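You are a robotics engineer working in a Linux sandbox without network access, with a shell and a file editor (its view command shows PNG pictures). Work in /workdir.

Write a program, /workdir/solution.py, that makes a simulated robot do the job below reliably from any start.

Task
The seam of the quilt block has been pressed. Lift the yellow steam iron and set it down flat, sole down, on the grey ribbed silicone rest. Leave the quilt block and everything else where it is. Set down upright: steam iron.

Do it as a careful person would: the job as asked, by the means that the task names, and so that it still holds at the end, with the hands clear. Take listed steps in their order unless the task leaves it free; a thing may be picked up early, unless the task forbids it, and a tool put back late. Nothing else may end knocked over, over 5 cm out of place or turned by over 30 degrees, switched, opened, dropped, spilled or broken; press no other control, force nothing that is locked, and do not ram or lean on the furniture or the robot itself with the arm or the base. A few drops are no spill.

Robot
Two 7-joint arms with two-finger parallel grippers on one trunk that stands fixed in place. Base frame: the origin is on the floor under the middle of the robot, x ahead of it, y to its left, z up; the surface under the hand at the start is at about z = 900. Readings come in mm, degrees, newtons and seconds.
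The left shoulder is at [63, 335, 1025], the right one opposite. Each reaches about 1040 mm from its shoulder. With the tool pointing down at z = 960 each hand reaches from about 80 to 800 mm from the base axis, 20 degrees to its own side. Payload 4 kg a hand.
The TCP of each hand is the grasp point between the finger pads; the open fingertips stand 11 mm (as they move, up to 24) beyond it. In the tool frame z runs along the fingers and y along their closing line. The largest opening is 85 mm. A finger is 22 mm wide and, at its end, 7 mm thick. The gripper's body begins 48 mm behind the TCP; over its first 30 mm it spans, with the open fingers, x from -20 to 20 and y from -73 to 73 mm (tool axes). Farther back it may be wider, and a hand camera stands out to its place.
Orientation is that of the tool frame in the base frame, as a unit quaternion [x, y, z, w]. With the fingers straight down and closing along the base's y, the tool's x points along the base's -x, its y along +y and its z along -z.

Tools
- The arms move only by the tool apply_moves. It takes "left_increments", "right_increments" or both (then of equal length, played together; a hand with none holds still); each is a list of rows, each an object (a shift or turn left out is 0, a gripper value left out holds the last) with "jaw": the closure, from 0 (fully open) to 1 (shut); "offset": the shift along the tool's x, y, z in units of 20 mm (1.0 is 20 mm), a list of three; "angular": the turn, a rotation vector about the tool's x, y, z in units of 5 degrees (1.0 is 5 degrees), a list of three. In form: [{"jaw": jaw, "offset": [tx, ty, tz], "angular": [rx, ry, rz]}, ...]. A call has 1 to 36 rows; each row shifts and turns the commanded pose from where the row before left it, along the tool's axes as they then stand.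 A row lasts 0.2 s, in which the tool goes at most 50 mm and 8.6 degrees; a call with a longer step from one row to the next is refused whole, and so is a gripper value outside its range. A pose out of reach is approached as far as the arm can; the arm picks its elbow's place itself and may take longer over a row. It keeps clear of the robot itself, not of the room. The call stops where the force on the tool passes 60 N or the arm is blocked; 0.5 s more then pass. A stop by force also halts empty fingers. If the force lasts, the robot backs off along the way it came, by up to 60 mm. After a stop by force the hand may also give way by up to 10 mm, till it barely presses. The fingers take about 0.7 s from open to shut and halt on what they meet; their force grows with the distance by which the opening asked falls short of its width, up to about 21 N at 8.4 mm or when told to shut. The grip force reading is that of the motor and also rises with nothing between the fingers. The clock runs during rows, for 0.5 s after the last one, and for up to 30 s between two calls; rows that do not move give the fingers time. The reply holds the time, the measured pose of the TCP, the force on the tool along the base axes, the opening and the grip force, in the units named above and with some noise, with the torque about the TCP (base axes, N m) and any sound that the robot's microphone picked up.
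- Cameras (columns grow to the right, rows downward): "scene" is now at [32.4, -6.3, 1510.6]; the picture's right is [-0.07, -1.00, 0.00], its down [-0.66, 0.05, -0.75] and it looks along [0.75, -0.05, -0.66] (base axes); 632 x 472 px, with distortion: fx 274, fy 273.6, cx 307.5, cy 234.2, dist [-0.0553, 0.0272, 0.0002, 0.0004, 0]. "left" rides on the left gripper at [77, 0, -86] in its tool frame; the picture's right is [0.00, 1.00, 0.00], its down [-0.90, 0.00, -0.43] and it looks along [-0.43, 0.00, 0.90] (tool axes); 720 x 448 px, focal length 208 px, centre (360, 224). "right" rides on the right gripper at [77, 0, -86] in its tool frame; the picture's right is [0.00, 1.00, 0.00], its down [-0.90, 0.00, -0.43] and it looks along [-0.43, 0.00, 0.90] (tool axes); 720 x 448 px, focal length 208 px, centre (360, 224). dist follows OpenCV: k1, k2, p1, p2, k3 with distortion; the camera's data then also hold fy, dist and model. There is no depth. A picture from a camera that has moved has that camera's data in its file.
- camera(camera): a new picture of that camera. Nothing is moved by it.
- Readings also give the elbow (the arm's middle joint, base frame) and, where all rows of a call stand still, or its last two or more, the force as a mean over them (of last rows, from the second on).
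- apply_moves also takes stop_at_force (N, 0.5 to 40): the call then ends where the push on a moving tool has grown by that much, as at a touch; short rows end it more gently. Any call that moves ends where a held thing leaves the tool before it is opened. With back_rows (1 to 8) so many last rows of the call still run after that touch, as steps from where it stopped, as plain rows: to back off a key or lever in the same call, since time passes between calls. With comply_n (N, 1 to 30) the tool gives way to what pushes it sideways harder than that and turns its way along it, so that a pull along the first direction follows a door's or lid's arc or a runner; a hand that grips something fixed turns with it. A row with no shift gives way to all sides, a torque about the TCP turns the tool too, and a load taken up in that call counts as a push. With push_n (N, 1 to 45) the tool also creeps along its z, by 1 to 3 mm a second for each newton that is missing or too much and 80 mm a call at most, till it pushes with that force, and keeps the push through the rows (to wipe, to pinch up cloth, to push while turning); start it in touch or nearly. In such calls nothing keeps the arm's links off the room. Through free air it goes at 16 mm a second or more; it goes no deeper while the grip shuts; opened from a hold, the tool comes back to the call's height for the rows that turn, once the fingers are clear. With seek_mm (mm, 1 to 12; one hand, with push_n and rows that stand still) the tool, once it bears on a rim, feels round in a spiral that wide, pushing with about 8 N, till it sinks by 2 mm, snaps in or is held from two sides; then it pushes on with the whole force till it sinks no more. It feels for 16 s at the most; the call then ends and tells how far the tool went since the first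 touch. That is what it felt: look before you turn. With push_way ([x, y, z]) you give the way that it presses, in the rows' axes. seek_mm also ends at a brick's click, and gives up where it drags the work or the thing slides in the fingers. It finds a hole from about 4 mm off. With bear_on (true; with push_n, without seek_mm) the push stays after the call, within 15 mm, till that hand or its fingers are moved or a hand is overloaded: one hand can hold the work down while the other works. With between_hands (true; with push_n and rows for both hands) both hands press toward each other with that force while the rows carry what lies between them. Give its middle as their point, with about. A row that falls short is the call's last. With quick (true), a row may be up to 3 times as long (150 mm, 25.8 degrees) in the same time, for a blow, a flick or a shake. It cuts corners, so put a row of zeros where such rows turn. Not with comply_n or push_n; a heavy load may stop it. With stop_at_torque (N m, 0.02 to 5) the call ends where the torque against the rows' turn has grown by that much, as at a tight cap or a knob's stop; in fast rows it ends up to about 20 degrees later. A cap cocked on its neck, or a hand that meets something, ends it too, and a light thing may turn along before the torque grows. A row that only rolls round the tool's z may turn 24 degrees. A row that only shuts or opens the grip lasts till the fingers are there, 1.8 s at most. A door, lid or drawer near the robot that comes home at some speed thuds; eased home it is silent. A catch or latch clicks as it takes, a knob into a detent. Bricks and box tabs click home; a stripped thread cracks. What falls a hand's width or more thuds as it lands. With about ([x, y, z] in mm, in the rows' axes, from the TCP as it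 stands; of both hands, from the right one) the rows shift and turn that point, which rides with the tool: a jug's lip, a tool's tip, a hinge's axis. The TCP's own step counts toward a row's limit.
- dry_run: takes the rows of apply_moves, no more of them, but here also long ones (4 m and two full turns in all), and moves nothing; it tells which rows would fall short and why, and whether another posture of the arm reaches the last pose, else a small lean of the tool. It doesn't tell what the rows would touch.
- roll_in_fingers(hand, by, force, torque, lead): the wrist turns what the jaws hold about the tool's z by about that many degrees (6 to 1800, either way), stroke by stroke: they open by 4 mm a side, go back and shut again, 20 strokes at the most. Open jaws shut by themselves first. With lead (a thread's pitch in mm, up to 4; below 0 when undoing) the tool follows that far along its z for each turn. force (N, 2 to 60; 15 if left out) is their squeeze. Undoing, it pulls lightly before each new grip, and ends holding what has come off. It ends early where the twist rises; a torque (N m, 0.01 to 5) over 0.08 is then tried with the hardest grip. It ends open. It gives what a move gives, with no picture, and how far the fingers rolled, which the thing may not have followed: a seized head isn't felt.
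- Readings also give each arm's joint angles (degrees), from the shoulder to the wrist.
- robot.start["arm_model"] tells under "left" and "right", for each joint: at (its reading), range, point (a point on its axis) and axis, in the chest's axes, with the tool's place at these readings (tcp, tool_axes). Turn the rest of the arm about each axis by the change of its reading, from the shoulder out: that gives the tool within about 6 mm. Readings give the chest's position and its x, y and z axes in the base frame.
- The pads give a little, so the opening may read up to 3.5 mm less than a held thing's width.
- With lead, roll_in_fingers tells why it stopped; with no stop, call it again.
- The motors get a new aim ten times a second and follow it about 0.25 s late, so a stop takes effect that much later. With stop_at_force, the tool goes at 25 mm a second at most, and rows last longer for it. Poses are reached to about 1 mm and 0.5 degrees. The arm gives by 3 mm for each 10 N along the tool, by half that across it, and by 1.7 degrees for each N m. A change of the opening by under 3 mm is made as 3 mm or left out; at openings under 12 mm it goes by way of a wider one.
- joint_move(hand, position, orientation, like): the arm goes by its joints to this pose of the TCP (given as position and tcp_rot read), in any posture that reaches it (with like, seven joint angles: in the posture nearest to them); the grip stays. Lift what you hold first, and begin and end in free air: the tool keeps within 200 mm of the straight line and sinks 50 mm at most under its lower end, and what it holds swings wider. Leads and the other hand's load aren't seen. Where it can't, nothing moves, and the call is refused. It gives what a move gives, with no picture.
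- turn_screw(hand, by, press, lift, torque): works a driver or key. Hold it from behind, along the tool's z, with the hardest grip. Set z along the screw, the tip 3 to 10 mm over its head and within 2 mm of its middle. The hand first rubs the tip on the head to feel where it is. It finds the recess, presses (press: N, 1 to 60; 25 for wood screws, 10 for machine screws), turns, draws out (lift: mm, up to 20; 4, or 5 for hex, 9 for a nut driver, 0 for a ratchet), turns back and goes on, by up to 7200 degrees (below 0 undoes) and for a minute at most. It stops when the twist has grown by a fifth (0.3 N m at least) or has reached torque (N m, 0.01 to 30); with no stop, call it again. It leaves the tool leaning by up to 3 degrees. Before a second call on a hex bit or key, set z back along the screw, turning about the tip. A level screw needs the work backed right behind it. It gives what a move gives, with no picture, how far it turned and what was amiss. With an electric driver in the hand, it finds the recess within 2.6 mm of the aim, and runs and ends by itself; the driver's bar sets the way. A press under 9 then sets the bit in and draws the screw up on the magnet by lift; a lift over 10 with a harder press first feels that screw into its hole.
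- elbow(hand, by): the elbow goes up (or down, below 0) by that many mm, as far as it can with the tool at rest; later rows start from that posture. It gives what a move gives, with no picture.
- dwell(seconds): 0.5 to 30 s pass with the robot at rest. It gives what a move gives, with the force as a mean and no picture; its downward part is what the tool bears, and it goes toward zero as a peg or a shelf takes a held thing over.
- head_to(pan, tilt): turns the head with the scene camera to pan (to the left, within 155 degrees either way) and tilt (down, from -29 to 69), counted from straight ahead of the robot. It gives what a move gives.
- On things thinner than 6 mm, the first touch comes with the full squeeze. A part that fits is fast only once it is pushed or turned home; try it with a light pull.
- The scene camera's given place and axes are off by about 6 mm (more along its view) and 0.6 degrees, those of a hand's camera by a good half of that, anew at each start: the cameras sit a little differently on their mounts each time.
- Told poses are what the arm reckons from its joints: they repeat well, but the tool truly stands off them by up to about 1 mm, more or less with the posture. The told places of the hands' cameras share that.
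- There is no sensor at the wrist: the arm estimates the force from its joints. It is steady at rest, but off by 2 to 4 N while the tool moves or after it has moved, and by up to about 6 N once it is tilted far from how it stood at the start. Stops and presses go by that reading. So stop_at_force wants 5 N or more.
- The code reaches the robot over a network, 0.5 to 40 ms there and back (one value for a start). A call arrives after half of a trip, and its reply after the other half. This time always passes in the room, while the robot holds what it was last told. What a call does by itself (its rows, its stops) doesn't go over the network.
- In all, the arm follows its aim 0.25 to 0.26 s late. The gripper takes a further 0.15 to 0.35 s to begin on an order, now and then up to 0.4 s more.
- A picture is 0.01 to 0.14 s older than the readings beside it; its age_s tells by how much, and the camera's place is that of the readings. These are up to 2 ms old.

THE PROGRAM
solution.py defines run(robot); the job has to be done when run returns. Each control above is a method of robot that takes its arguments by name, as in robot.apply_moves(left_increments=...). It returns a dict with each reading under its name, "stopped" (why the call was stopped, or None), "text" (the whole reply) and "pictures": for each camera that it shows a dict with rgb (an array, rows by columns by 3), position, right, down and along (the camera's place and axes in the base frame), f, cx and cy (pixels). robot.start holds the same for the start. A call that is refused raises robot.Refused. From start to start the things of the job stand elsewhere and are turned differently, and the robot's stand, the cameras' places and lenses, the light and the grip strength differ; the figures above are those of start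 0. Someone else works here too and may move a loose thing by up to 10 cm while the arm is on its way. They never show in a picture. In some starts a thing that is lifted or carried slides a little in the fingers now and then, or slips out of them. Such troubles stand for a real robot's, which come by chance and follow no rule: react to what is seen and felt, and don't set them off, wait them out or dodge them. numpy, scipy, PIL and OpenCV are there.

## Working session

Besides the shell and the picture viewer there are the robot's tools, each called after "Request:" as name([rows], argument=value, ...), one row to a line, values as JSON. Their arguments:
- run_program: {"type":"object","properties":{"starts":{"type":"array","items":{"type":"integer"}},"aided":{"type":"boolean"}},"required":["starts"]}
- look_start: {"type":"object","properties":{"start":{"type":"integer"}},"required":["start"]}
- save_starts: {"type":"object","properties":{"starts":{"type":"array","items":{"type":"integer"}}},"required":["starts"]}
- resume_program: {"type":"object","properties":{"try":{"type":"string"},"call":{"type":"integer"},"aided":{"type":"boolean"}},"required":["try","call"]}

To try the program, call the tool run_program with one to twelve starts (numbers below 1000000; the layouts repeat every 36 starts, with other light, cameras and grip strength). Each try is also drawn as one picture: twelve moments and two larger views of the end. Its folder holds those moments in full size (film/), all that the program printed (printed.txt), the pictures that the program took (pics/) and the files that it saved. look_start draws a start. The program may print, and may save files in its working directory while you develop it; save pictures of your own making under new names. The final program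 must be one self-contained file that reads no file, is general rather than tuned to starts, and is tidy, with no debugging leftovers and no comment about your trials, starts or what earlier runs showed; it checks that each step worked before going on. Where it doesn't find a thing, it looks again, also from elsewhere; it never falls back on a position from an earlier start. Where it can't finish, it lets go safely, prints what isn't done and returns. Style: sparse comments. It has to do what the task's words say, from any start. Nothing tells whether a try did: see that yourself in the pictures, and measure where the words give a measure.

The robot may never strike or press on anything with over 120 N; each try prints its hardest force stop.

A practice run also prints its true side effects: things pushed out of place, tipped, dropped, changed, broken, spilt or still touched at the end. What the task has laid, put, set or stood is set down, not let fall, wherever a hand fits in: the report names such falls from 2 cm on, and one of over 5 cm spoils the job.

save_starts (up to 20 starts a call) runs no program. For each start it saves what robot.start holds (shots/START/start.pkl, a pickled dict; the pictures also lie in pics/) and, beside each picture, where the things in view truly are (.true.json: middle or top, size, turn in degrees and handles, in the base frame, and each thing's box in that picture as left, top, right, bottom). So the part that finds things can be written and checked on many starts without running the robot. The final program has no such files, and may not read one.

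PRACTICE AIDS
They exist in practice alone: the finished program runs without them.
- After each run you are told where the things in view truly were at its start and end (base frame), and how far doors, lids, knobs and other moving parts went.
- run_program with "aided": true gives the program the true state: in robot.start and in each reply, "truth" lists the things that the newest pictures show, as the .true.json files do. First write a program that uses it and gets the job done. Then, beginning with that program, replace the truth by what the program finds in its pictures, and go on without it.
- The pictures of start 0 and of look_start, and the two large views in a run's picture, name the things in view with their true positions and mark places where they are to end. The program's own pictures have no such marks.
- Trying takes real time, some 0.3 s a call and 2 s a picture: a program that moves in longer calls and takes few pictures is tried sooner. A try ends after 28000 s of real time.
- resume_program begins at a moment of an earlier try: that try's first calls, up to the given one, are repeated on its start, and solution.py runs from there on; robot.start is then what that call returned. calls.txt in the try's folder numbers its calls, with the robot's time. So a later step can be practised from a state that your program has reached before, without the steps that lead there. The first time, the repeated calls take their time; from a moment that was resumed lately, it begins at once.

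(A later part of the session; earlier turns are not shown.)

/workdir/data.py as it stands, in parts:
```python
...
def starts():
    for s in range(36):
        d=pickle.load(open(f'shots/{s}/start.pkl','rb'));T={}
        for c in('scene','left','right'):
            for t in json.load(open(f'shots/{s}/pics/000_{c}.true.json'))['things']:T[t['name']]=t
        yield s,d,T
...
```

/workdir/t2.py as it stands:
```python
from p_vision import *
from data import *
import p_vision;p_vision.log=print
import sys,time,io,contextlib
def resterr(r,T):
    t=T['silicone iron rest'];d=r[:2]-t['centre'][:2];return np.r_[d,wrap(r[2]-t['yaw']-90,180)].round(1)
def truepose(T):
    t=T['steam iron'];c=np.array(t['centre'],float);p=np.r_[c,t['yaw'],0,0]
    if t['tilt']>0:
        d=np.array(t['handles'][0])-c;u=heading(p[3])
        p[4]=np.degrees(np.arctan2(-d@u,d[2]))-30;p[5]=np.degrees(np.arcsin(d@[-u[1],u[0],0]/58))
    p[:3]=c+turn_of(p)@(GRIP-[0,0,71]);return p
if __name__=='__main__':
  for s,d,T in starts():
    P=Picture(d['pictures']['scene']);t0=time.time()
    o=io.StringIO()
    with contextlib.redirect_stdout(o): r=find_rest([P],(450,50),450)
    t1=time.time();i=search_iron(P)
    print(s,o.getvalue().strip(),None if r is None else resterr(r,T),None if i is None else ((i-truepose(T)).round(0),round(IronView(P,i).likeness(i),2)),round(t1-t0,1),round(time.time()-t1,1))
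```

View /workdir/start0/pics/000_scene.png

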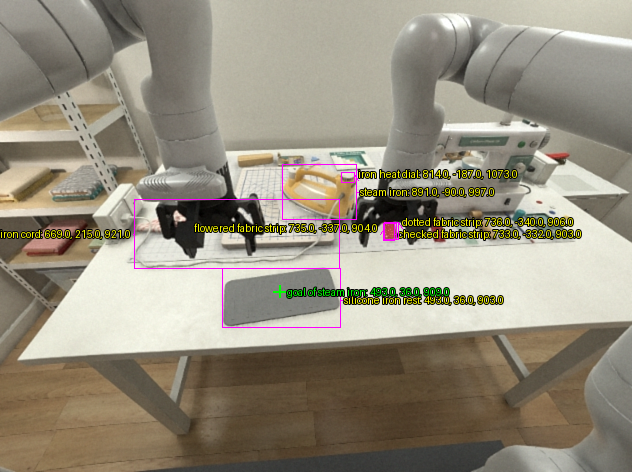

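```bash
cd /workdir && ls runs runs/016_start13 runs/016_start8 && cat runs/016_start13/log.txt | cut -c1-220 | head -120; cat mock.py; cat t5.py; cat data.py; cat sheet.py
```

```text
runs:
002_start1
004_start29
005_start12
006_start12
007_start34
008_start34
009_start34
010_start0
011_start0
011_start13
012_start0
013_start0
014_start0
015_start0
016_start13
016_start8

runs/016_start13:
01_scene.pkl
02_right.pkl
03_right.pkl
04_right.pkl
05_scene.pkl
06_left.pkl
07_right.pkl
08_scene.pkl
09_left.pkl
10_right.pkl
11_scene.pkl
12_left.pkl
13_right.pkl
14_right.pkl
15_scene.pkl
16_scene.pkl
17_scene.pkl
18_scene.pkl
19_left.pkl
20_right.pkl
21_left.pkl
22_scene.pkl
23_scene.pkl
24_scene.pkl
25_scene.pkl
26_left.pkl
27_right.pkl
28_left.pkl
29_scene.pkl
30_scene.pkl
31_scene.pkl
32_scene.pkl
33_left.pkl
34_right.pkl
35_left.pkl
36_scene.pkl
37_scene.pkl
38_scene.pkl
39_scene.pkl
40_left.pkl
41_right.pkl
42_left.pkl
43_scene.pkl
44_scene.pkl
45_scene.pkl
46_scene.pkl
47_left.pkl
48_right.pkl
49_left.pkl
50_scene.pkl
51_scene.pkl
52_scene.pkl
53_scene.pkl
54_left.pkl
55_right.pkl
56_left.pkl
57_scene.pkl
58_scene.pkl
59_scene.pkl
60_scene.pkl
61_left.pkl
62_right.pkl
63_left.pkl
64_scene.pkl
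65_scene.pkl
66_scene.pkl
67_scene.pkl
68_left.pkl
69_right.pkl
calls.txt
film
film.png
log.txt
pics
printed.txt
solution.py

runs/016_start8:
01_scene.pkl
02_right.pkl
03_right.pkl
04_right.pkl
05_scene.pkl
06_left.pkl
07_right.pkl
08_scene.pkl
09_left.pkl
10_right.pkl
11_scene.pkl
12_left.pkl
calls.txt
film
film.png
log.txt
pics
printed.txt
solution.py
  move left 4.4 [ 440.  410. 1150.  -90.   45.  -15.] miss [ 0.  0. -0. -0.  0.  0.] F [0.0, -1.2, 2.7] w 85.3 [552. 101.  20.] 
  move right 8.7 [ 440. -410. 1150.   90.   45.   15.] miss [-0. -0.  0. -0.  0. -0.] F [-0.6, 0.8, 0.2] w 85.3 [550. 101.  20.] 
   [1 scene]
   rest [21 52 21 49] 143 [-0.   0.  -0.8]
survey [ 840. -104. 1044.   51.    0.   -1.] [411. 217. -71.]  ironerr [ 7.1 -7.7 -8.3 -0.5  0.1 -0.7] tilt 0 resterr [ 0.6  3.2 -0.3]
  move left 15.7 [ 405.  511. 1151.  -71.   45.  -15.] miss [-1. -0.  1.  0.  0. -0.] F [0.0, -2.9, 3.0] w 85.3 [542.  99.  19.] 
  move right 19.9 [ 795. -130. 1130.   52.   29.   11.] miss [-1.  1.  0.  0.  0.  0.] F [-0.6, 0.0, 1.1] w 85.3 [712.  76.  37.] 
   [2 right]
  hand view [ 829. -106. 1047.   52.    1.    0.]  ironerr [-1.3 -0.3 -4.6 -0.4  1.   0.1] tilt 0
  move right 21.4 [ 806. -127. 1100.   52.   30.    6.] miss [-0. -0.  1.  0. -0.  0.] F [-0.7, -0.4, 0.2] w 85.3 [719.  78.  38.] 
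  move right 24.4 [ 829. -106. 1046.   51.   30.    6.] miss [ 1.  1. -1. -0.  0. -0.] F [-1.4, -0.6, 1.4] w 85.3 [720.  74.  39.] 
   [3 right]
  hand view [ 826. -107. 1047.   51.    1.    0.]  ironerr [-3.3  1.5 -4.6 -0.6  1.1  0.1] tilt 0
  move right 31.4 [ 718. -106. 1070.   51.   30.    6.] miss [-1. -0.  1. -0. -0. -0.] F [-1.1, 0.0, -15.5] w 33.7 [635.  58.  33.] 
  move right 40.0 [ 540. -201. 1065.  -63.    9.    6.] miss [ 1.  1. -2.  0.  0. -0.] F [-0.9, -1.0, -13.6] w 33.7 [623.  91.  26.] 
  move right 41.0 [ 540. -206. 1065.  -71.    3.    6.] miss [ 1.  0. -2.  0.  0. -0.] F [-0.7, -0.1, -14.6] w 33.7 [628.  92.  27.] 
   [4 right]
  held: not seen
   [5 scene]
   [6 left]
   align [  9.6  -3.7   1.3  -1.1 -11.9  -0.5]
   align None
   rest [40 98 42 97] 285 [-0.2 -0.2 -1.   0.3  0.4 -1.5]
  rest [401. 221. -71.]  resterr [-9.2  7.  -0.1]
over [ 391.  250. 1032.  -71.  -27.    6.] short 0.0 tilted [0. 0. 0.] miss [-149.  456.  -13.   -0.  -30.    0.]
  move right 52.1 [ 403.  251. 1053.  -71.  -27.    6.] miss [ 3.  1.  1. -0.  0.  0.] F [0.3, 0.7, -15.1] w 33.7 [690.  84.  35.] 
  move right 53.0 [ 395.  252. 1053.  -71.  -27.    6.] miss [ 4.  1.  1. -0.  0.  0.] F [-0.2, 0.7, -14.5] w 33.7 [685.  83.  34.] 
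   [7 right]
  held [ 396.  250. 1062.  -74.  -10.   -0.] [-1. -1. -9.]  ironerr [-8.1 -0.2 -2.7  0.1 -0.1  0.3] tilt 10
   [8 scene]
   [9 left]
   align [ 5.2 -4.5  3.3 -0.3 -0.6 -0.8]
   align None
   rest [29 56 17 51] 174 [ 0.5 -0.2 -1.1 -0.8  0.3 -1.2]
  rest [404. 222. -71.]  resterr [-6.6  7.  -0. ]
over [ 394.  252. 1023.  -71.  -27.    6.] short 1.0 tilted [ 12. -20.  27.] miss [ 11. -20.  17.   0.  -0.  -0.]
  move right 55.2 [ 405.  232. 1070.  -71.  -27.    6.] miss [-1.  0. -0. -0.  0.  0.] F [-1.5, 1.0, -14.6] w 33.7 [687.  86.  34.] 
   [10 right]
  held [ 407.  230. 1079.  -74.  -10.   -0.] [-1. -1. -9.]  ironerr [-8.2 -0.9 -3.2 -0.8  0.6  0.5] tilt 10
   [11 scene]
   [12 left]
   align [ 5.7 -4.3  2.9 -0.5 -0.6 -1. ]
   align None
   rest [23 43 34 51] 165 [ 0.4  0.  -1.1 -0.5 -0.1 -1. ]
  rest [404. 221. -71.]  resterr [-6.7  6.5 -0. ]
over [ 394.  252. 1023.  -71.  -27.    6.] short 1.0 tilted [ 13. -20.  28.] miss [ 2. -0.  0.  0. -0. -0.]
  move right 57.6 [ 407.  232. 1058.  -71.  -27.    6.] miss [ 0. -0. -0. -0. -0. -0.] F [-0.6, -0.1, -13.5] w 33.7 [679.  83.  34.] 
  move right 61.1 [ 394.  251. 1026.  -71.  -27.    6.] miss [-0. -1. 18.  0. -0. -0.] F [-0.2, 0.4, -8.1] w 33.7 [671.  78.  34.] stopped in row 15 (right hand): the force on the tool changed by as much as was asked; th
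   [13 right]
  held [ 396.  248. 1038.  -72.   -2.   -2.] [ -3.  -2. -12.]  ironerr [-8.  -0.1 -0.8 -0.4  0.1 -0.7] tilt 3
down 6.5 -2.2 [-0. -1.  3.  0. -0. -0.]
  move right 62.8 [ 394.  252. 1025.  -71.  -27.    6.] miss [-0. -0. 17.  0. -0. -0.] F [-1.7, 0.6, -5.1] w 33.7 [671.  78.  34.] stopped in row 4 (right hand): the force on the tool changed by as much as was asked; the
   [14 right]
  held [ 396.  249. 1037.  -72.   -2.   -2.] [ -3.  -2. -12.]  ironerr [-8.5  0.  -0.3 -0.5 -0.5  0. ] tilt 3
down 9.5 -1.8 [-0. -0.  2.  0. -0. -0.]
  move right 67.9 [ 412.  220. 1091.  -71.  -27.    6.] miss [-0.  1. -1.  0.  0.  0.] F [-0.8, 1.7, -1.4] w 85.3 [694.  89.  34.] 
  move right 75.6 [ 561.  -13. 1150.  109.   45.   15.] miss [ 0.  1.  0.  0.  0. -0.] F [-1.4, 1.4, -0.2] w 85.3 [624.  82.  29.] 
  move right 76.3 [ 581.  -12. 1150.  109.   45.   15.] miss [ 0.  2.  0.  0.  0. -0.] F [-1.5, 0.7, 0.9] w 85.3 [641.  84.  30.] 
   [15 scene]
   rest [1 0 0 0] 1 [-0. -0.  0.]
   [16 scene]
   rest [1 0 0 0] 1 [-0. -0.  0.]
   [17 scene]
   rest [21  3  5 31] 73 [ 0.   0.  -0.5]
survey [ 400.  247. 1036.  -73.   -2.   -3.] [409. 218. -71.]  ironerr [-3.5  6.3 -0.8 -0.6 -0.8  1.2] tilt 4 resterr [-2.2  3.  -0.8]
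   [18 scene]
   [19 left]
   [20 right]
  views [' ironerr [-4.3  4.6 -2.6 -0.5 -0.6  1.3] tilt 4', ' ironerr [-8.4 -4.1  6.3  0.1 -0.   2. ] tilt 4', ' ironerr [-1.4  3.1  0.7 -0.6 -1.   0.5] tilt 4']
   align [ 3.4  0.7  2.3 -0.2 -0.1 -0.1]
   align [-6.5  1.5  9.8  0.4  0.5  0.7]
   align [ 2.9 -2.6  5.2 -0.3 -0.5 -0.7]
   rest [ 0  3 22 11] 75 [ 0.5 -1.  -0.3 -0.6  1.   0.3  0.1 -0.   0. ]
  rest None 
check -0.9 -4.2 [-1.6 -1.4 -2.7]
  move left 90.0 [ 383.  281. 1129.  -73.   22.   -3.] miss [-1. -1.  0.  0.  0.  0.] F [-1.3, -0.4, 2.3] w 85.3 [480.  80.  13.] 
   [21 left]
  hand view None 
  move left 93.3 [ 403.  511. 1151.  -71.   45.  -15.] miss [ 1. -1.  1. -0. -0. -0.] F [-0.4, -1.2, 1.3] w 85.3 [542.  99.  19.] 
   [22 scene]
   rest [1 0 0 0] 1 [ 0.  0. -0.]
   [23 scene]
   rest [1 0 0 0] 1 [ 0.  0. -0.]
   [24 scene]
   rest [21  3  5 31] 73 [ 0.  -0.  -0.5]
survey [ 400.  248. 1035.  -73.   -2.   -3.] [409. 218. -71.]  ironerr [-3.5  6.6 -1.2 -0.5 -0.8  1.1] tilt 4 resterr [-2.1  3.1 -0.8]
   [25 scene]
   [26 left]
   [27 right]
  views [' ironerr [-4.3  4.5 -2.6 -0.6 -0.6  1.2] tilt 4', ' ironerr [-7.9 -4.3  5.8  0.  -0.1  2. ] tilt 4', ' ironerr [-1.3  3.1  0.5 -0.6 -0.9  0.5] tilt 4']
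   align [ 3.3  0.8  2.3 -0.2 -0.1 -0.1]
   align [-6.4  1.2  9.6  0.5  0.4  0.8]
   align [ 3.2 -2.8  5.5 -0.2 -0.5 -0.6]
   rest [ 0  4 18 13] 79 [ 0.8 -1.3 -0.3 -0.4  0.7  0.2 -0.4  0.6 -0.2]
  rest None 
check -0.6 -4.4 [-1.6 -1.4 -2.8]
  move left 110.7 [ 385.  283. 1130.  -72.   22.   -3.] miss [ 1.  1.  1.  0.  0. -0.] F [-1.3, -0.5, 1.6] w 85.3 [481.  80.  13.] 
   [28 left]
  hand view None 
  move left 113.9 [ 402.  511. 1151.  -71.   45.  -15.] miss [ 1. -1.  1. -0. -0.  0.] F [-0.4, -2.2, 1.9] w 85.3 [542.  99.  19.] 
   [29 scene]
   rest [1 0 0 0] 1 [-0. -0.  0.]
   [30 scene]
   rest [1 0 0 0] 1 [ 0.  0. -0.]
   [31 scene]
   rest [21  3  5 31] 72 [ 0.  -0.  -0.5]
survey [ 400.  248. 1035.  -73.   -2.   -3.] [409. 218. -71.]  ironerr [-3.7  6.9 -1.6 -0.6 -0.8  1.2] tilt 4 resterr [-2.1  2.9 -0.8]
   [32 scene]
   [33 left]
   [34 right]
  views [' ironerr [-4.3  5.3 -3.6 -0.5 -0.6  1.4] tilt 4', ' ironerr [-7.7 -4.5  5.7  0.1 -0.   2. ] tilt 4', ' ironerr [-1.2  3.2  0.8 -0.6 -1.   0.6] tilt 4']
   align [ 3.2  0.9  2.1 -0.2  0.  -0.1]
   align [-7.   1.1  9.4  0.4  0.5  0.6]
   align [ 2.8 -2.5  5.2 -0.3 -0.5 -0.8]
   rest [ 0  5 17 15] 77 [ 0.8 -1.3 -0.5 -0.4  0.8  0.2 -0.4  0.5 -0.2]
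  rest None 
check -0.7 -4.1 [-1.5 -1.4 -2.7]
  move left 132.1 [ 384.  284. 1128.  -73.   22.   -3.] miss [-1.  1.  1. -0.  0.  0.] F [-0.2, -1.2, 1.2] w 85.3 [482.  80.  13.] 
   [35 left]
  hand view None 
import sys,os,types,numpy as np
from data import starts
from scipy.spatial.transform import Rotation as Rot
src=''.join(open(f).read() for f in('p_vision.py','p_hand.py','p_job.py'))
def sim(d,T,verbose=False,restmove=None):
    S=types.ModuleType('S');exec(src,S.__dict__)
    S.log=(lambda *a:print(*a)) if verbose else (lambda *a:0);S.err=lambda *a:''
    t=T['steam iron'];iron=np.r_[t['centre'],t['yaw'],0,0].astype(float);iron[:3]+=S.turn_of(iron)@(S.GRIP-[0,0,71])
    t=T['silicone iron rest'];rest=np.r_[t['centre'][:2],(t['yaw']+90)%180-180].astype(float)
    W=dict(iron=iron,rest=rest,held=None,ev=[],t=0,machine=iron[:2]+[-78,-225],mc=1e9,path=[])
    class R:
        Refused=RuntimeError;start=d
        def __init__(s):
            s.r=dict(d);s.k={h:S.Hand(s,s.r,h).pose() for h in('left','right')};s.H={h:S.Hand(s,s.r,h) for h in s.k}
        def head_to(s,**k):pass
        def apply_moves(s,stop_at_force=None,**kw):
            (n,rows),=kw.items();h=n.split('_')[0];k=s.k[h];H=s.H[h];stopped=None;F=s.r[h+'_wrist_force'][2]
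            assert 1<=len(rows)<=36
            for row in rows:
                W['t']+=.2
                if 'jaw' in row:
                    if row['jaw']: 
                        assert np.linalg.norm((k-W['iron'])[:3])<3;W['held']=h;s.r[h+'_grip_width']=34;W['ev'].append(f'{h[0]}{k[4]:.0f}/{k[5]:.0f}')
                    else:
                        W['held']=None;s.r[h+'_grip_width']=85;F=0;W['ev'].append(f"short{np.linalg.norm((W['iron']-S.place_on(W['rest']))[:3]):.0f}")
                o=np.array(row.get('offset',[0,0,0]))*20.;a=np.array(row.get('angular',[0,0,0]))*5.
                assert np.linalg.norm(o)<=50 and np.linalg.norm(a)<=8.6
                A=S.tool_axes(k);k=S.pose_from(k[:3]+A@o,A@Rot.from_rotvec(a,degrees=True).as_matrix()@S.FINGERS_DOWN,k[3])
                dd,b,tq=H.strain(k)
                if dd>727 or b>117 or abs(k[3]-H.bearing(k))>163: W['ev'].append(f'LIM{h[0]}({dd:.0f},{b:.0f},{k[3]-H.bearing(k):.0f})')
                if W['held']==h:
                    F=-14;W['iron']=np.r_[k[:4],0,0];W['path'].append(W['iron'])
                    if restmove is not None and k[3]<-30 and 'mv' not in W: W['mv']=1;W['rest']=W['rest']+restmove
                    for q in([150,0,0],[60,-53,0],[-50,-64,0],[-150,-40,0]):
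                        W['mc']=min(W['mc'],np.linalg.norm(np.maximum((W['machine']-S.point_of(W['iron'],np.array(q))[:2])*[1,-1],0)))
                    if k[2]<1031: W['iron'][2]=k[2]=1032;F=0;stopped='force';break
            s.k[h]=k;q=list(s.r[h+'_joint angles']);q[6]=H.sign*(k[3]-H.bearing(k))-5
            s.r.update({h+'_position':k[:3],h+'_tcp_rot':Rot.from_matrix(S.tool_axes(k)).as_quat(),h+'_joint angles':q,h+'_wrist_force':[0,0,F],'stopped':stopped,'time':round(W['t'],1)})
            return dict(s.r)
    S.Job.picture=lambda s,c:types.SimpleNamespace(eye=np.zeros(3))
    S.find_rest=lambda *a:W['rest'].copy();S.search_iron=lambda p:W['iron'].copy();S.track_iron=lambda p,g:W['iron'].copy()
    S.print=lambda m:W['ev'].append(m[:60] if m.startswith('Not') else 'OK')
    S.run(R());return W
if __name__=='__main__':
    for s,d,T in starts():
        if len(sys.argv)>1 and s!=int(sys.argv[1]):continue
        W=sim(d,T,len(sys.argv)>1);print(s,W['rest'],round(W['t']),'machine',round(W['mc']),*W['ev'][:10])
from t2 import *
ims=[]
for pat in sys.argv[1:]:
  for f,P,T in shots(pat):
    P=Picture(P);p0=truepose(T);v=IronView(P,p0);p=v.fit(p0,(10,10,10,5,5,3),(1.5,));q=IronView(P,p0).fit(p0,(10,10,10,5,5,3),(6,3));m=v.paint(p)
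    print(f[5:-4],round(v.likeness(p),2),'vis',round((m*v.unhidden).sum()/m.sum(),2),(p-p0).round(0),'coarse',(q-p0).round(0))
    ims.append((np.dstack([v.yellow*v.unhidden+.3*(1-v.unhidden),m,m*.5+.3*(1-v.unhidden)]).clip(0,1)*255).astype(np.uint8))
while len(ims)%7:ims.append(ims[0]*0)
cv2.imwrite('pics/a.png',np.vstack([np.hstack(ims[i:i+7]) for i in range(0,len(ims),7)])[...,::-1])
import glob,pickle,json,numpy as np
def starts():
    for s in range(36):
        d=pickle.load(open(f'shots/{s}/start.pkl','rb'));T={}
        for c in('scene','left','right'):
            for t in json.load(open(f'shots/{s}/pics/000_{c}.true.json'))['things']:T[t['name']]=t
        yield s,d,T
def shots(pat):
    for f in sorted(glob.glob(pat)):
        d=pickle.load(open(f,'rb'))
        if isinstance(d,dict) and 'pic' in d: yield f,d['pic'],{t['name']:t for t in d.get('truth') or []}
import sys,pickle,glob
from PIL import Image,ImageDraw
# sheet.py out cols scale crop files
out,cols,sc=sys.argv[1],int(sys.argv[2]),float(sys.argv[3]);ims=[]
for f in sys.argv[4:]:
    i=Image.fromarray(pickle.load(open(f,'rb'))['pic']['rgb'])
    i=i.crop((60,110,560,390)) if i.width==632 else i.resize((450,280),Image.LANCZOS)
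    i=i.resize((int(i.width*sc),int(i.height*sc)),Image.LANCZOS);ImageDraw.Draw(i).text((3,3),f[5:-4],fill=(255,0,0));ims.append(i)
w=max(i.width for i in ims);h=max(i.height for i in ims)
W=Image.new('RGB',(w*cols,h*((len(ims)+cols-1)//cols)))
for j,i in enumerate(ims): W.paste(i,((j%cols)*w,(j//cols)*h))
W.save(out)
```

```bash
cd /workdir && python sheet.py pics/a.png 3 1.1 runs/016_start13/{01_scene,05_scene,06_left,08_scene,09_left,11_scene,18_scene,19_left,20_right}.pkl; cat t2.py | head -30; python - <<'E'
import pickle
d=pickle.load(open('runs/016_start13/05_scene.pkl','rb'))
for t in d['truth']: print(t)
E
```

```text
from p_vision import *
from data import *
import p_vision;p_vision.log=print
import sys,time,io,contextlib
def resterr(r,T):
    t=T['silicone iron rest'];d=r[:2]-t['centre'][:2];return np.r_[d,wrap(r[2]-t['yaw']-90,180)].round(1)
def truepose(T):
    t=T['steam iron'];c=np.array(t['centre'],float);p=np.r_[c,t['yaw'],0,0]
    if t['tilt']>0:
        d=np.array(t['handles'][0])-c;u=heading(p[3])
        p[4]=np.degrees(np.arctan2(-d@u,d[2]))-30;p[5]=np.degrees(np.arcsin(d@[-u[1],u[0],0]/58))
    p[:3]=c+turn_of(p)@(GRIP-[0,0,71]);return p
if __name__=='__main__':
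  for s,d,T in starts():
    P=Picture(d['pictures']['scene']);t0=time.time()
    o=io.StringIO()
    with contextlib.redirect_stdout(o): r=find_rest([P],(450,50),450)
    t1=time.time();i=search_iron(P)
    print(s,o.getvalue().strip(),None if r is None else resterr(r,T),None if i is None else ((i-truepose(T)).round(0),round(IronView(P,i).likeness(i),2)),round(t1-t0,1),round(time.time()-t1,1))
{'name': 'steam iron', 'centre': [546.0, -216.0, 1014.0], 'size': [302.0, 129.0, 142.0], 'yaw': -72.0, 'tilt': 12, 'foot_top_z': [913.0, 1115.0], 'handles': [[538.0, -196.0, 1078.0]]}
{'name': 'silicone iron rest', 'centre': [410.0, 214.0, 903.0], 'size': [145.0, 300.0, 6.0], 'yaw': -161.0, 'tilt': 0, 'foot_top_z': [900.0, 906.0]}
{'name': 'pale dotted fabric strip', 'centre': [683.0, -417.0, 903.0], 'corners': [[738.0, -411.0, 903.0], [629.0, -383.0, 903.0], [628.0, -420.0, 903.0], [737.0, -449.0, 903.0]], 'top_z': 904.0, 'own_corners': [[629.0, -383.0, 903.0], [628.0, -420.0, 903.0], [737.0, -449.0, 903.0], [738.0, -411.0, 903.0]], 'lies_open': 1.0}
{'name': 'plain fabric strip', 'centre': [686.0, -425.0, 905.0], 'corners': [[740.0, -411.0, 904.0], [628.0, -401.0, 907.0], [632.0, -436.0, 903.0], [744.0, -448.0, 903.0]], 'top_z': 911.0, 'own_corners': [[628.0, -401.0, 907.0], [632.0, -436.0, 903.0], [744.0, -448.0, 903.0], [740.0, -411.0, 904.0]], 'lies_open': 1.0}
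{'name': 'pale flowered fabric strip', 'centre': [685.0, -421.0, 904.0], 'corners': [[739.0, -408.0, 903.0], [627.0, -394.0, 904.0], [631.0, -431.0, 903.0], [742.0, -446.0, 903.0]], 'top_z': 907.0, 'own_corners': [[627.0, -394.0, 904.0], [631.0, -431.0, 903.0], [742.0, -446.0, 903.0], [739.0, -408.0, 903.0]], 'lies_open': 1.0}
{'name': 'iron cord', 'centre': [619.0, 215.0, 921.0], 'corners': [[750.0, 528.0, 955.0], [599.0, 479.0, 906.0], [623.0, -84.0, 932.0], [715.0, -154.0, 1016.0]], 'top_z': 1016.0}
{'name': 'dotted fabric strip', 'centre': [686.0, -340.0, 906.0], 'corners': [[729.0, -326.0, 903.0], [637.0, -317.0, 906.0], [642.0, -352.0, 903.0], [735.0, -363.0, 904.0]], 'top_z': 910.0, 'own_corners': [[637.0, -317.0, 906.0], [642.0, -352.0, 903.0], [735.0, -363.0, 904.0], [729.0, -326.0, 903.0]], 'lies_open': 1.0}
{'name': 'flowered fabric strip', 'centre': [684.0, -337.0, 904.0], 'corners': [[729.0, -328.0, 903.0], [639.0, -307.0, 904.0], [640.0, -344.0, 904.0], [730.0, -365.0, 903.0]], 'top_z': 907.0, 'own_corners': [[639.0, -307.0, 904.0], [640.0, -344.0, 904.0], [730.0, -365.0, 903.0], [729.0, -328.0, 903.0]], 'lies_open': 1.0}
{'name': 'checked fabric strip', 'centre': [683.0, -332.0, 903.0], 'corners': [[728.0, -323.0, 903.0], [638.0, -301.0, 903.0], [638.0, -339.0, 903.0], [729.0, -360.0, 903.0]], 'top_z': 906.0, 'own_corners': [[638.0, -301.0, 903.0], [638.0, -339.0, 903.0], [729.0, -360.0, 903.0], [728.0, -323.0, 903.0]], 'lies_open': 1.0}
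{'name': 'dark striped fabric strip', 'centre': [683.0, -501.0, 903.0], 'corners': [[751.0, -495.0, 904.0], [616.0, -468.0, 903.0], [615.0, -504.0, 903.0], [750.0, -532.0, 904.0]], 'top_z': 905.0, 'own_corners': [[616.0, -468.0, 903.0], [615.0, -504.0, 903.0], [750.0, -532.0, 904.0], [751.0, -495.0, 904.0]], 'lies_open': 1.0}
{'name': 'dark leafy fabric strip', 'centre': [684.0, -507.0, 905.0], 'corners': [[752.0, -502.0, 905.0], [618.0, -471.0, 904.0], [616.0, -507.0, 903.0], [750.0, -538.0, 903.0]], 'top_z': 908.0, 'own_corners': [[618.0, -471.0, 904.0], [616.0, -507.0, 903.0], [750.0, -538.0, 903.0], [752.0, -502.0, 905.0]], 'lies_open': 1.0}
{'name': 'thread tension dial', 'centre': [807.0, -496.0, 1140.0], 'handles': [[806.0, -496.0, 1140.0]], 'moves': 'turns', 'axis': [1.0, 0.0, 0.0], 'pivot': [815.0, -496.0, 1140.0], 'now': -0.0, 'shut_open': [-90.0, 90.0]}
{'name': 'seam allowance ruler', 'centre': [673.0, -595.0, 904.0], 'size': [152.0, 38.0, 3.0], 'yaw': -4.0, 'tilt': 0, 'foot_top_z': [902.0, 905.0]}
{'name': 'iron plug', 'centre': [750.0, 558.0, 955.0], 'size': [34.0, 20.0, 61.0], 'yaw': 0.0, 'tilt': 90, 'foot_top_z': [945.0, 965.0]}
{'name': 'iron heat dial', 'centre': [512.0, -116.0, 1114.0], 'handles': [[512.0, -116.0, 1115.0]], 'moves': 'turns', 'axis': [-0.04, 0.2, -0.98], 'pivot': [512.0, -116.0, 1114.0], 'now': 0.0, 'shut_open': [0.0, 210.0]}
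{'name': 'leaf print cotton', 'centre': [766.0, 419.0, 912.0], 'corners': [[881.0, 403.0, 908.0], [768.0, 563.0, 900.0], [721.0, 439.0, 913.0], [737.0, 305.0, 905.0]], 'top_z': 940.0, 'own_corners': [[711.0, 376.0, 903.0], [737.0, 305.0, 905.0], [881.0, 403.0, 908.0], [768.0, 563.0, 900.0]], 'lies_open': 0.52}
{'name': 'iron steam button', 'centre': [567.0, -251.0, 1074.0], 'handles': [[567.0, -252.0, 1079.0]], 'moves': 'slides', 'axis': [-0.04, 0.2, -0.98], 'now': -0.0, 'shut_open': [0.0, 4.0]}
{'name': 'iron spray button', 'centre': [547.0, -258.0, 1073.0], 'handles': [[547.0, -259.0, 1079.0]], 'moves': 'slides', 'axis': [-0.04, 0.2, -0.98], 'now': -0.0, 'shut_open': [0.0, 4.0]}
{'name': 'iron filler lid', 'centre': [575.0, -309.0, 1031.0], 'handles': [[582.0, -332.0, 1026.0]], 'moves': 'turns', 'axis': [-0.95, -0.3, -0.02], 'pivot': [568.0, -289.0, 1037.0], 'now': -0.0, 'shut_open': [0.0, 88.0]}
{'name': 'sewn centre patches', 'centre': [833.0, -31.0, 926.0], 'corners': [[867.0, -58.0, 926.0], [857.0, 5.0, 926.0], [799.0, -5.0, 926.0], [810.0, -68.0, 926.0]], 'top_z': 926.0, 'own_corners': [[799.0, -5.0, 926.0], [810.0, -68.0, 926.0], [867.0, -58.0, 926.0], [857.0, 5.0, 926.0]], 'lies_open': 1.0}
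{'name': 'started quilt block', 'centre': [852.0, -41.0, 926.0], 'corners': [[954.0, -114.0, 930.0], [925.0, 61.0, 926.0], [750.0, 32.0, 926.0], [779.0, -143.0, 926.0]], 'top_z': 930.0, 'own_corners': [[750.0, 32.0, 926.0], [779.0, -143.0, 926.0], [954.0, -114.0, 930.0], [925.0, 61.0, 926.0]], 'lies_open': 1.0}
{'name': 'pressing board', 'centre': [884.0, 40.0, 914.0], 'size': [361.0, 516.0, 23.0], 'yaw': -91.0, 'tilt': 0, 'foot_top_z': [902.0, 925.0]}
{'name': 'bobbin cover', 'centre': [849.0, -452.0, 990.0], 'handles': [[869.0, -433.0, 989.0]], 'moves': 'slides', 'axis': [0.0, 1.0, 0.0], 'now': 0.0, 'shut_open': [0.0, 45.0]}
```

View /workdir/pics/a.png

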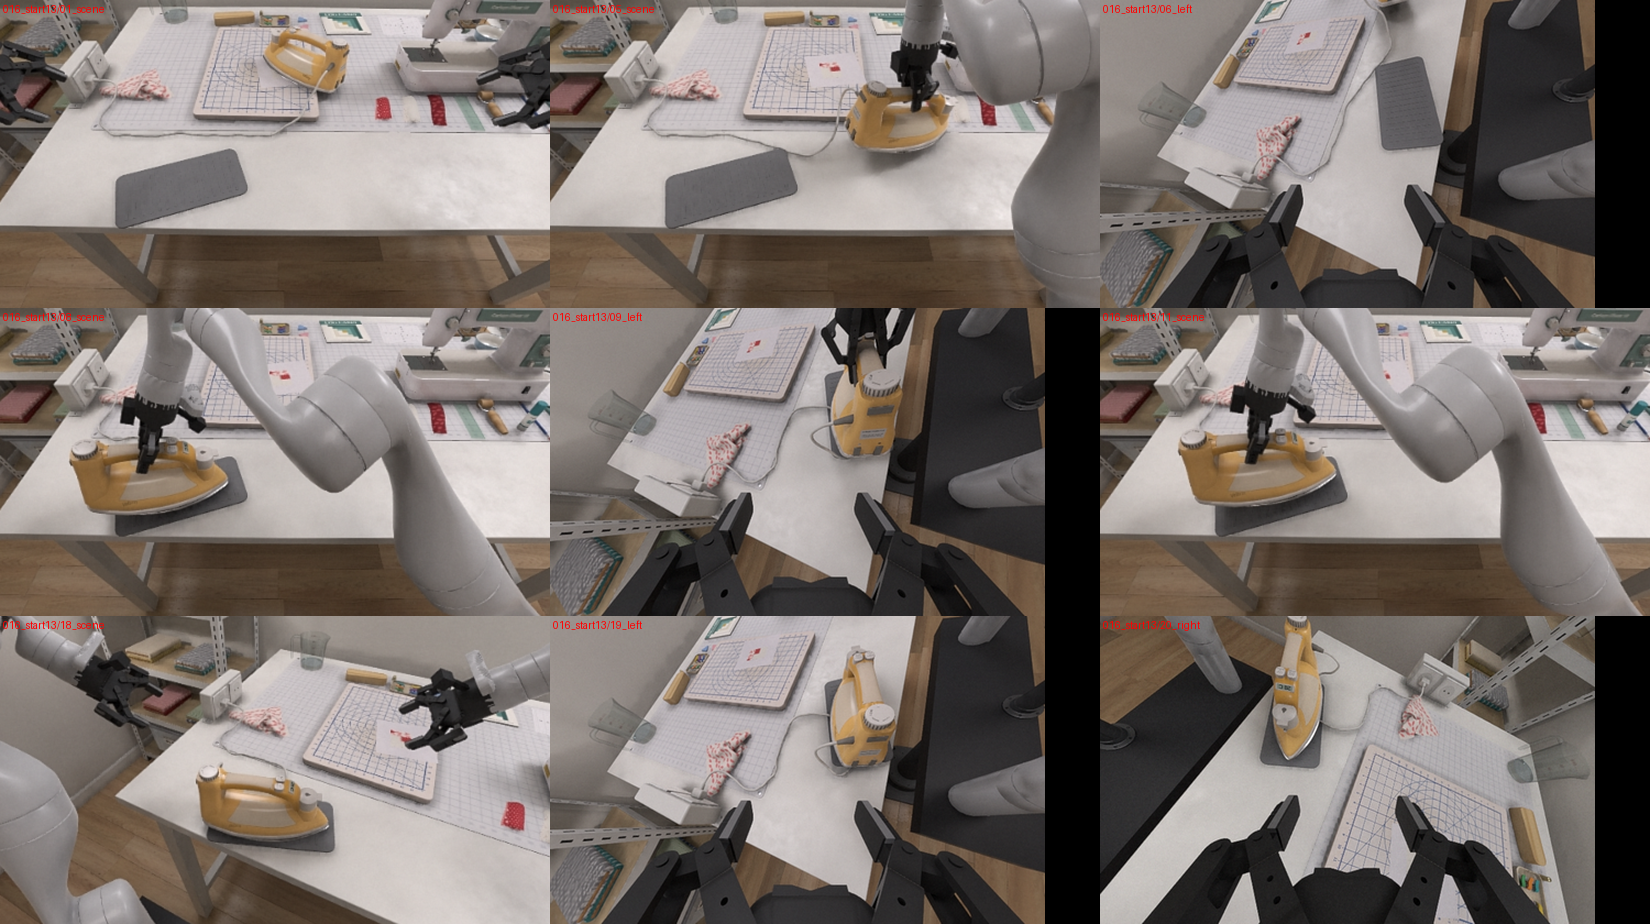

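```bash
cd /workdir && python sheet.py pics/a.png 3 1.1 runs/016_start8/{01_scene,05_scene,06_left,08_scene,09_left,07_right}.pkl; cut -c1-200 runs/016_start8/log.txt | head -48; python - <<'E'
from data import *
for s,d,T in starts():
    r=T['silicone iron rest'];i=T['steam iron']
    print(s,(np.array(r['centre'][:2])-i['centre'][:2]).astype(int).tolist(),int(i['centre'][0]),int(i['centre'][1]),int((r['yaw']+90)%180-180),end=' | ')
E
```

```text
  move left 4.4 [ 440.  411. 1150.  -90.   45.  -15.] miss [ 0.  1.  0.  0. -0. -0.] F [2.8, -2.3, 0.7] w 85.1 [552. 101.  20.] 
  move right 8.9 [ 440. -410. 1150.   90.   45.   15.] miss [ 0.  0.  0. -0. -0.  0.] F [-0.2, 1.5, -1.7] w 85.1 [550. 101.  20.] 
   [1 scene]
   rest [17 52 21 17] 107 [ 0.   0.  -0.7]
survey [ 892. -103. 1052.   52.    0.    0.] [419. 324. -98.]  ironerr [ 9.2 -8.4 -0.3  0.3  0.1  0.4] tilt 0 resterr [ 1.1 -3.1  0.4]
  move left 16.5 [ 433.  472. 1150.  -97.   45.  -15.] miss [-0. -1. -0.  0.  0. -0.] F [1.3, -0.8, 0.2] w 85.1 [602. 112.  23.] 
  move right 22.6 [ 828. -118. 1129.   52.   29.   28.] miss [-1. -2.  1. -0.  0. -0.] F [-1.1, 0.6, 0.5] w 85.1 [690.  57.  37.] 
   [2 right]
  hand view [ 884. -106. 1044.   52.    1.    1.]  ironerr [ 1.6 -4.2 -8.2 -0.   0.6  0.8] tilt 0
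  move right 24.9 [ 849. -115. 1092.   52.   29.   23.] miss [-1.  2. -0.  0. -0.  0.] F [-0.7, 0.7, 0.0] w 85.1 [707.  61.  39.] 
  move right 27.8 [ 884. -107. 1044.   52.   29.   23.] miss [ 0. -0.  0.  0. -0. -0.] F [-0.2, 0.8, -0.8] w 85.1 [720.  62.  41.] 
   [3 right]
  hand view [ 883. -106. 1046.   52.   -1.    1.]  ironerr [ 1.5 -2.9 -6.1 -0.  -0.5  0.7] tilt 0
  move right 35.6 [ 744. -105. 1066.   52.   29.   23.] miss [ 1.  1.  1.  0. -0. -0.] F [-0.2, -0.2, -16.5] w 34.3 [610.  42.  33.] 
  move right 43.5 [ 516. -219. 1065.  -70.    5.   23.] miss [ 0.  0.  2. -0.  0.  1.] F [-1.1, 0.9, -15.9] w 35.6 [670. 113.  28.] 
  move right 46.0 [ 578. -207. 1064.  -98.  -17.   23.] miss [-0. -0.  1. -0. -0.  1.] F [-0.5, 3.2, -16.8] w 37.3 [693. 112.  31.] 
   [4 right]
  held [ 581. -210. 1072. -101.   -7.   -2.] [-2. -4. -8.]  ironerr [-5.8 -4.6 -7.5  0.1  0.5  1.6] tilt 8
   [5 scene]
   [6 left]
   align [ 9.7 -7.9  9.8 -0.1 -0.7 -1.9]
   align [-0.3  5.3 13.3  0.1 -2.  -3.8]
   rest [ 34 103  42  25] 205 [-3.7 -1.7 -2.6  3.7  1.7 -4.5]
  rest [410. 330. -98.]  resterr [-7.7  3.   0.1]
over [ 400.  258. 1024.  -98.  -27.   22.] short 103.0 tilted [ -2. -15.  19.] miss [-180.  451.   -1.   -0.  -10.   -1.]
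  move right 55.0 [ 434.  233. 1058.  -98.  -27.   21.] miss [ 0. -1. -6. -0.  0. -1.] F [-0.9, 2.1, -16.1] w 37.3 [679.  81.  34.] 
  move right 56.9 [ 398.  244. 1058.  -98.  -27.   21.] miss [-0.  0. -5. -0.  0. -1.] F [-1.2, 2.2, -17.7] w 37.3 [664.  77.  34.] 
   [7 right]
  held [ 401.  238. 1070.  -99.   -8.   -2.] [ -3.  -5. -12.]  ironerr [-7.  -3.8 -4.6  1.5 -2.1  2.4] tilt 8
   [8 scene]
   [9 left]
   align [ 8.7 -7.8  1.9 -2.   2.  -2.1]
   align None
   rest [21 47  0  0] 81 [-0.1 -0.6 -0.2  0.1  0.9  0.2]
  rest [352. 417.  -8.]  resterr [-66.2  90.   90. ]
over [ 249.  158. 1020.   -8.    8.   22.] short 273.0 tilted [ -8. -18.  23.] miss [-161. -124.    6.   90.   35.    1.]
  move right 66.8 [ 235.  120. 1062.   -8.    9.   22.] miss [ 1.  0. -2.  0.  0. -0.] F [-1.2, 0.6, -15.4] w 37.3 [672. 111.  29.] 
  move right 67.7 [ 237.  119. 1062.   -8.    8.   22.] miss [ 1. -1. -2. -0.  0. -0.] F [-2.0, -0.5, -14.7] w 37.3 [673. 111.  29.] 
  move left 70.9 [  87.  545. 1152.   -8.   45.  -15.] miss [-0.  0.  2.  0.  0. -0.] F [1.8, -2.2, 1.6] w 85.1 [432. 106.   9.] 
   [10 right]
  held: not seen
   [11 scene]
   [12 left]
   align None
   align [ 3.6  9.1 14.6  1.   1.2 -0.9]
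   rest [0 0 0 0] 0 [0. 0. 0. 0. 0. 0.]
  rest None 
  move right 76.3 [ 238.  119. 1011.   -8.    8.   22.] miss [ 0. -0.  0.  0.  0. -0.] F [-1.7, -0.4, -12.1] w 37.3 [649. 102.  29.] 
0 [-398, 126] 891 -90 -83 | 1 [-446, 175] 841 -140 -82 | 2 [-430, 173] 791 -140 -99 | 3 [-421, 122] 841 -90 -105 | 4 [-431, 70] 841 -40 -98 | 5 [-453, -37] 841 -140 -89 | 6 [-423, 321] 841 -140 -63 | 7 [-452, 282] 841 -140 -88 | 8 [-473, 417] 891 -90 -98 | 9 [-461, 308] 841 -90 -94 | 10 [-422, 340] 841 -90 -74 | 11 [-418, 155] 891 -90 -73 | 12 [-393, 187] 791 -90 -87 | 13 [-431, 304] 841 -90 -71 | 14 [-455, 127] 891 -90 -103 | 15 [-442, 116] 891 -90 -74 | 16 [-443, 93] 841 -140 -88 | 17 [-434, 211] 841 -140 -55 | 18 [-379, 347] 841 -90 -100 | 19 [-448, 357] 891 -90 -116 | 20 [-411, 232] 841 -140 -70 | 21 [-416, 301] 891 -90 -103 | 22 [-372, 198] 841 -90 -89 | 23 [-451, 2] 841 -140 -86 | 24 [-456, 17] 841 -140 -89 | 25 [-444, 300] 791 -90 -111 | 26 [-415, 299] 791 -40 -79 | 27 [-391, 297] 841 -140 -99 | 28 [-440, 186] 841 -90 -62 | 29 [-424, -33] 791 -90 -90 | 30 [-427, 311] 791 -90 -112 | 31 [-436, 285] 791 -140 -53 | 32 [-397, 226] 791 -140 -82 | 33 [-430, 351] 841 -140 -84 | 34 [-407, 235] 891 -40 -101 | 35 [-450, 274] 891 -90 -75 | 
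```

View /workdir/pics/a.png

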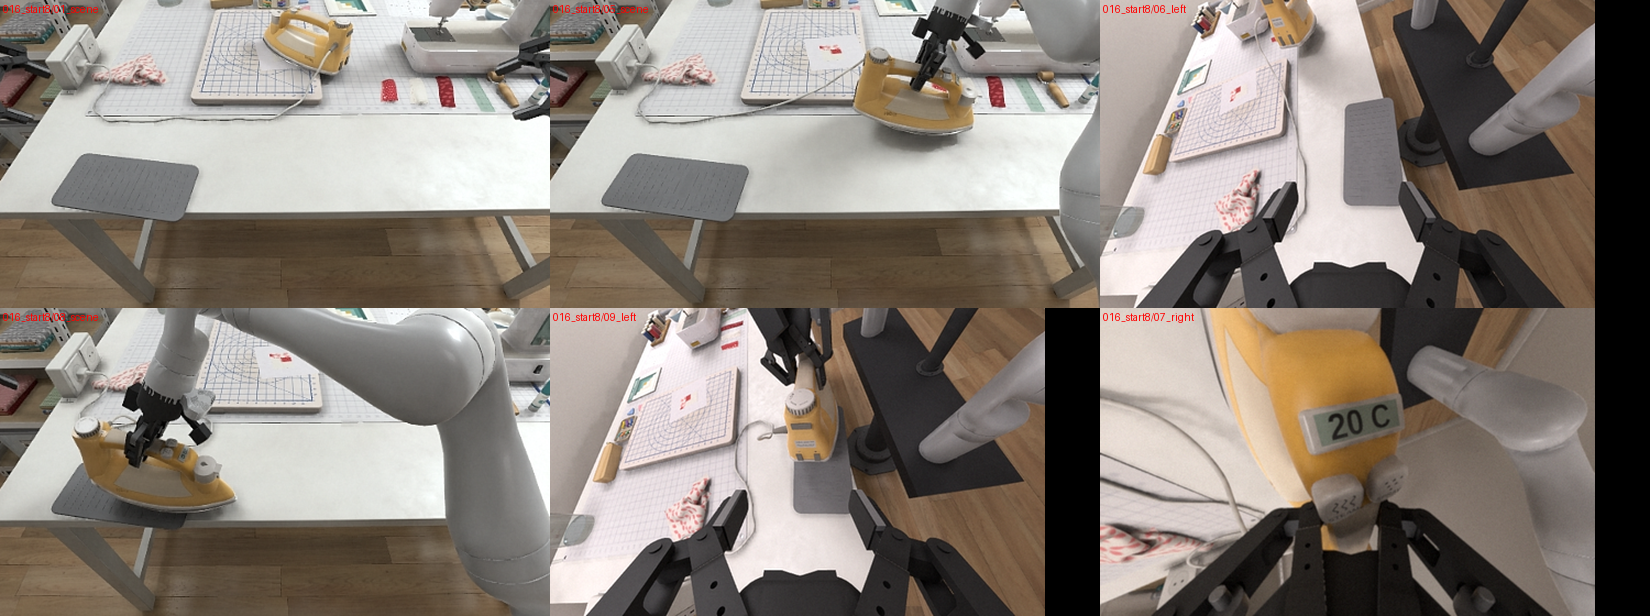

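```bash
cd /workdir && python t5.py 'runs/016_start13/0[2-9]*.pkl' 'runs/016_start13/1[2-3]*.pkl' 'runs/016_start13/19*.pkl' 'runs/016_start13/2[01]*.pkl' 'runs/016_start8/0[2-9]*.pkl'; cat t6.py
```

```text
016_start13/02_right 0.9 vis 1.0 [-1. -1. -5. -0.  1.  0.] coarse [-1. -1. -5. -0.  1.  0.]
016_start13/03_right 0.81 vis 0.52 [-3. -2. -5. -1.  1.  0.] coarse [-3. -1. -5. -0.  0.  0.]
016_start13/04_right 0.71 vis 0.57 [-2.  5. -6. -1.  2.  1.] coarse [-2.  5. -7. -1.  2.  2.]
016_start13/05_scene 0.92 vis 0.95 [ 6.  0. -4.  0. -1.  1.] coarse [ 7. -1. -5.  0. -0.  1.]
016_start13/06_left 0.0 vis 0.01 [-3. -1. -1.  2.  0.  0.] coarse [-3. -1. -0.  2.  0.  0.]
016_start13/07_right 0.83 vis 0.88 [-3.  7.  2.  0. -2.  0.] coarse [-5.  6.  2.  1. -2.  0.]
016_start13/08_scene 0.96 vis 0.95 [ 4.  4.  1. -0. -1. -0.] coarse [ 2.  3.  2. -0. -1. -1.]
016_start13/09_left 0.71 vis 0.95 [-8.  9. 11.  0.  2.  2.] coarse [-8. 11. 16.  1.  2.  3.]
016_start13/12_left 0.75 vis 0.96 [-9.  8.  8. -1.  2.  2.] coarse [-9.  3. -2. -0.  0.  2.]
016_start13/13_right 0.82 vis 0.98 [-3.  6. -0. -1.  1. -0.] coarse [-5.  7.  1. -0. -1. -1.]
016_start13/19_left 0.8 vis 1.0 [-7.  4.  3. -0.  0.  1.] coarse [-7.  6.  5.  0.  0.  3.]
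016_start13/20_right 0.9 vis 1.0 [ 2.  2.  1. -1. -1.  0.] coarse [ 3.  2.  2. -1. -1.  0.]
016_start13/21_left 0.79 vis 1.0 [-7.  3.  3. -0. -2.  1.] coarse [ -2.  -3.  17.   3. -12.   6.]
016_start8/02_right 0.89 vis 0.98 [ 4. -1. -8. -0.  0.  1.] coarse [ 3. -1. -8.  1.  1.  2.]
016_start8/03_right 0.87 vis 0.48 [ 3. -1. -6. -0. -1.  1.] coarse [ 2.  0. -6. -0. -0.  2.]
016_start8/04_right 0.89 vis 0.78 [-3.  7. -6. -0.  0.  1.] coarse [-3.  7. -6.  0.  0.  2.]
016_start8/05_scene 0.95 vis 0.96 [ 6. -1.  3.  0. -0. -0.] coarse [ 6. -2.  3.  0. -0. -1.]
016_start8/06_left 0.79 vis 0.76 [-1.  6.  3. -0. -1. -2.] coarse [-1.  5.  3.  0. -1. -2.]
016_start8/07_right 0.83 vis 0.89 [-5.  8. -5.  1. -0.  2.] coarse [-6.  8. -2.  2. -2.  2.]
016_start8/08_scene 0.94 vis 0.91 [ 6.  1. -2. -0.  0.  0.] coarse [ 5.  1. -2. -0.  1.  0.]
016_start8/09_left 0.73 vis 0.93 [-8.  8.  8. -5.  1. -1.] coarse [-25.  17.  15. -14.   2.  -1.]
from t2 import *
def one(n,D,T):
    P=Picture(D);p0=truepose(T);v=IronView(P,p0);p=v.fit(p0,(3,3,3,1,1,1),(1.5,));m=cv2.erode(v.paint(p),np.ones((5,5)))>.95
    t=(np.arange(220)-109.5)/v.focal;pts=v.eye+100*plane_grid(t,t,1.)@v.axes
    H=cv2.GaussianBlur(P.hue*P.warmth.clip(0),(0,0),1.5)/(cv2.GaussianBlur(P.warmth.clip(0),(0,0),1.5)+1e-3)
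    h,w,l=[P.read(x,pts) for x in(H,P.warmth,P.light)];k=m&(w>.3)&(v.unhidden>.9)
    g=plane_grid(np.arange(-900,700,8.),np.arange(-1200,1200,8.),0.);ray=g-P.eye;tt=P.eye+ray*((900-P.eye[2])/ray[...,2:])
    fh,fw,fl=[P.read(x,g) for x in(H,P.warmth,P.light)];fk=(fw>.3)&(tt[...,0]<T['steam iron0']-600)&(fl>.15)
    if k.sum()>100 and fk.sum()>100:print(n,'iron hue',np.percentile(h[k],[2,20,50]).round(2),'l',np.percentile(l[k],[5,50]).round(2),'floor',np.percentile(fh[fk],[50,80,98]).round(2),'l',np.percentile(fl[fk],[50,95]).round(2),'w',np.median(fw[fk]).round(2))
for s,d,T in starts():
    T['steam iron0']=T['steam iron']['centre'][0]
    if 0: one(s,d['pictures']['scene'],T)
for pat,x in(('runs/016_start13/0[479]*.pkl',841),('runs/016_start13/2[01]*.pkl',841),('runs/016_start8/0[479]*.pkl',891),('runs/015*/0[579]*.pkl',891),('runs/015*/1[23]*.pkl',891)):
  for f,P,T in shots(pat):T['steam iron0']=x;one(f[5:-4],P,T)
```

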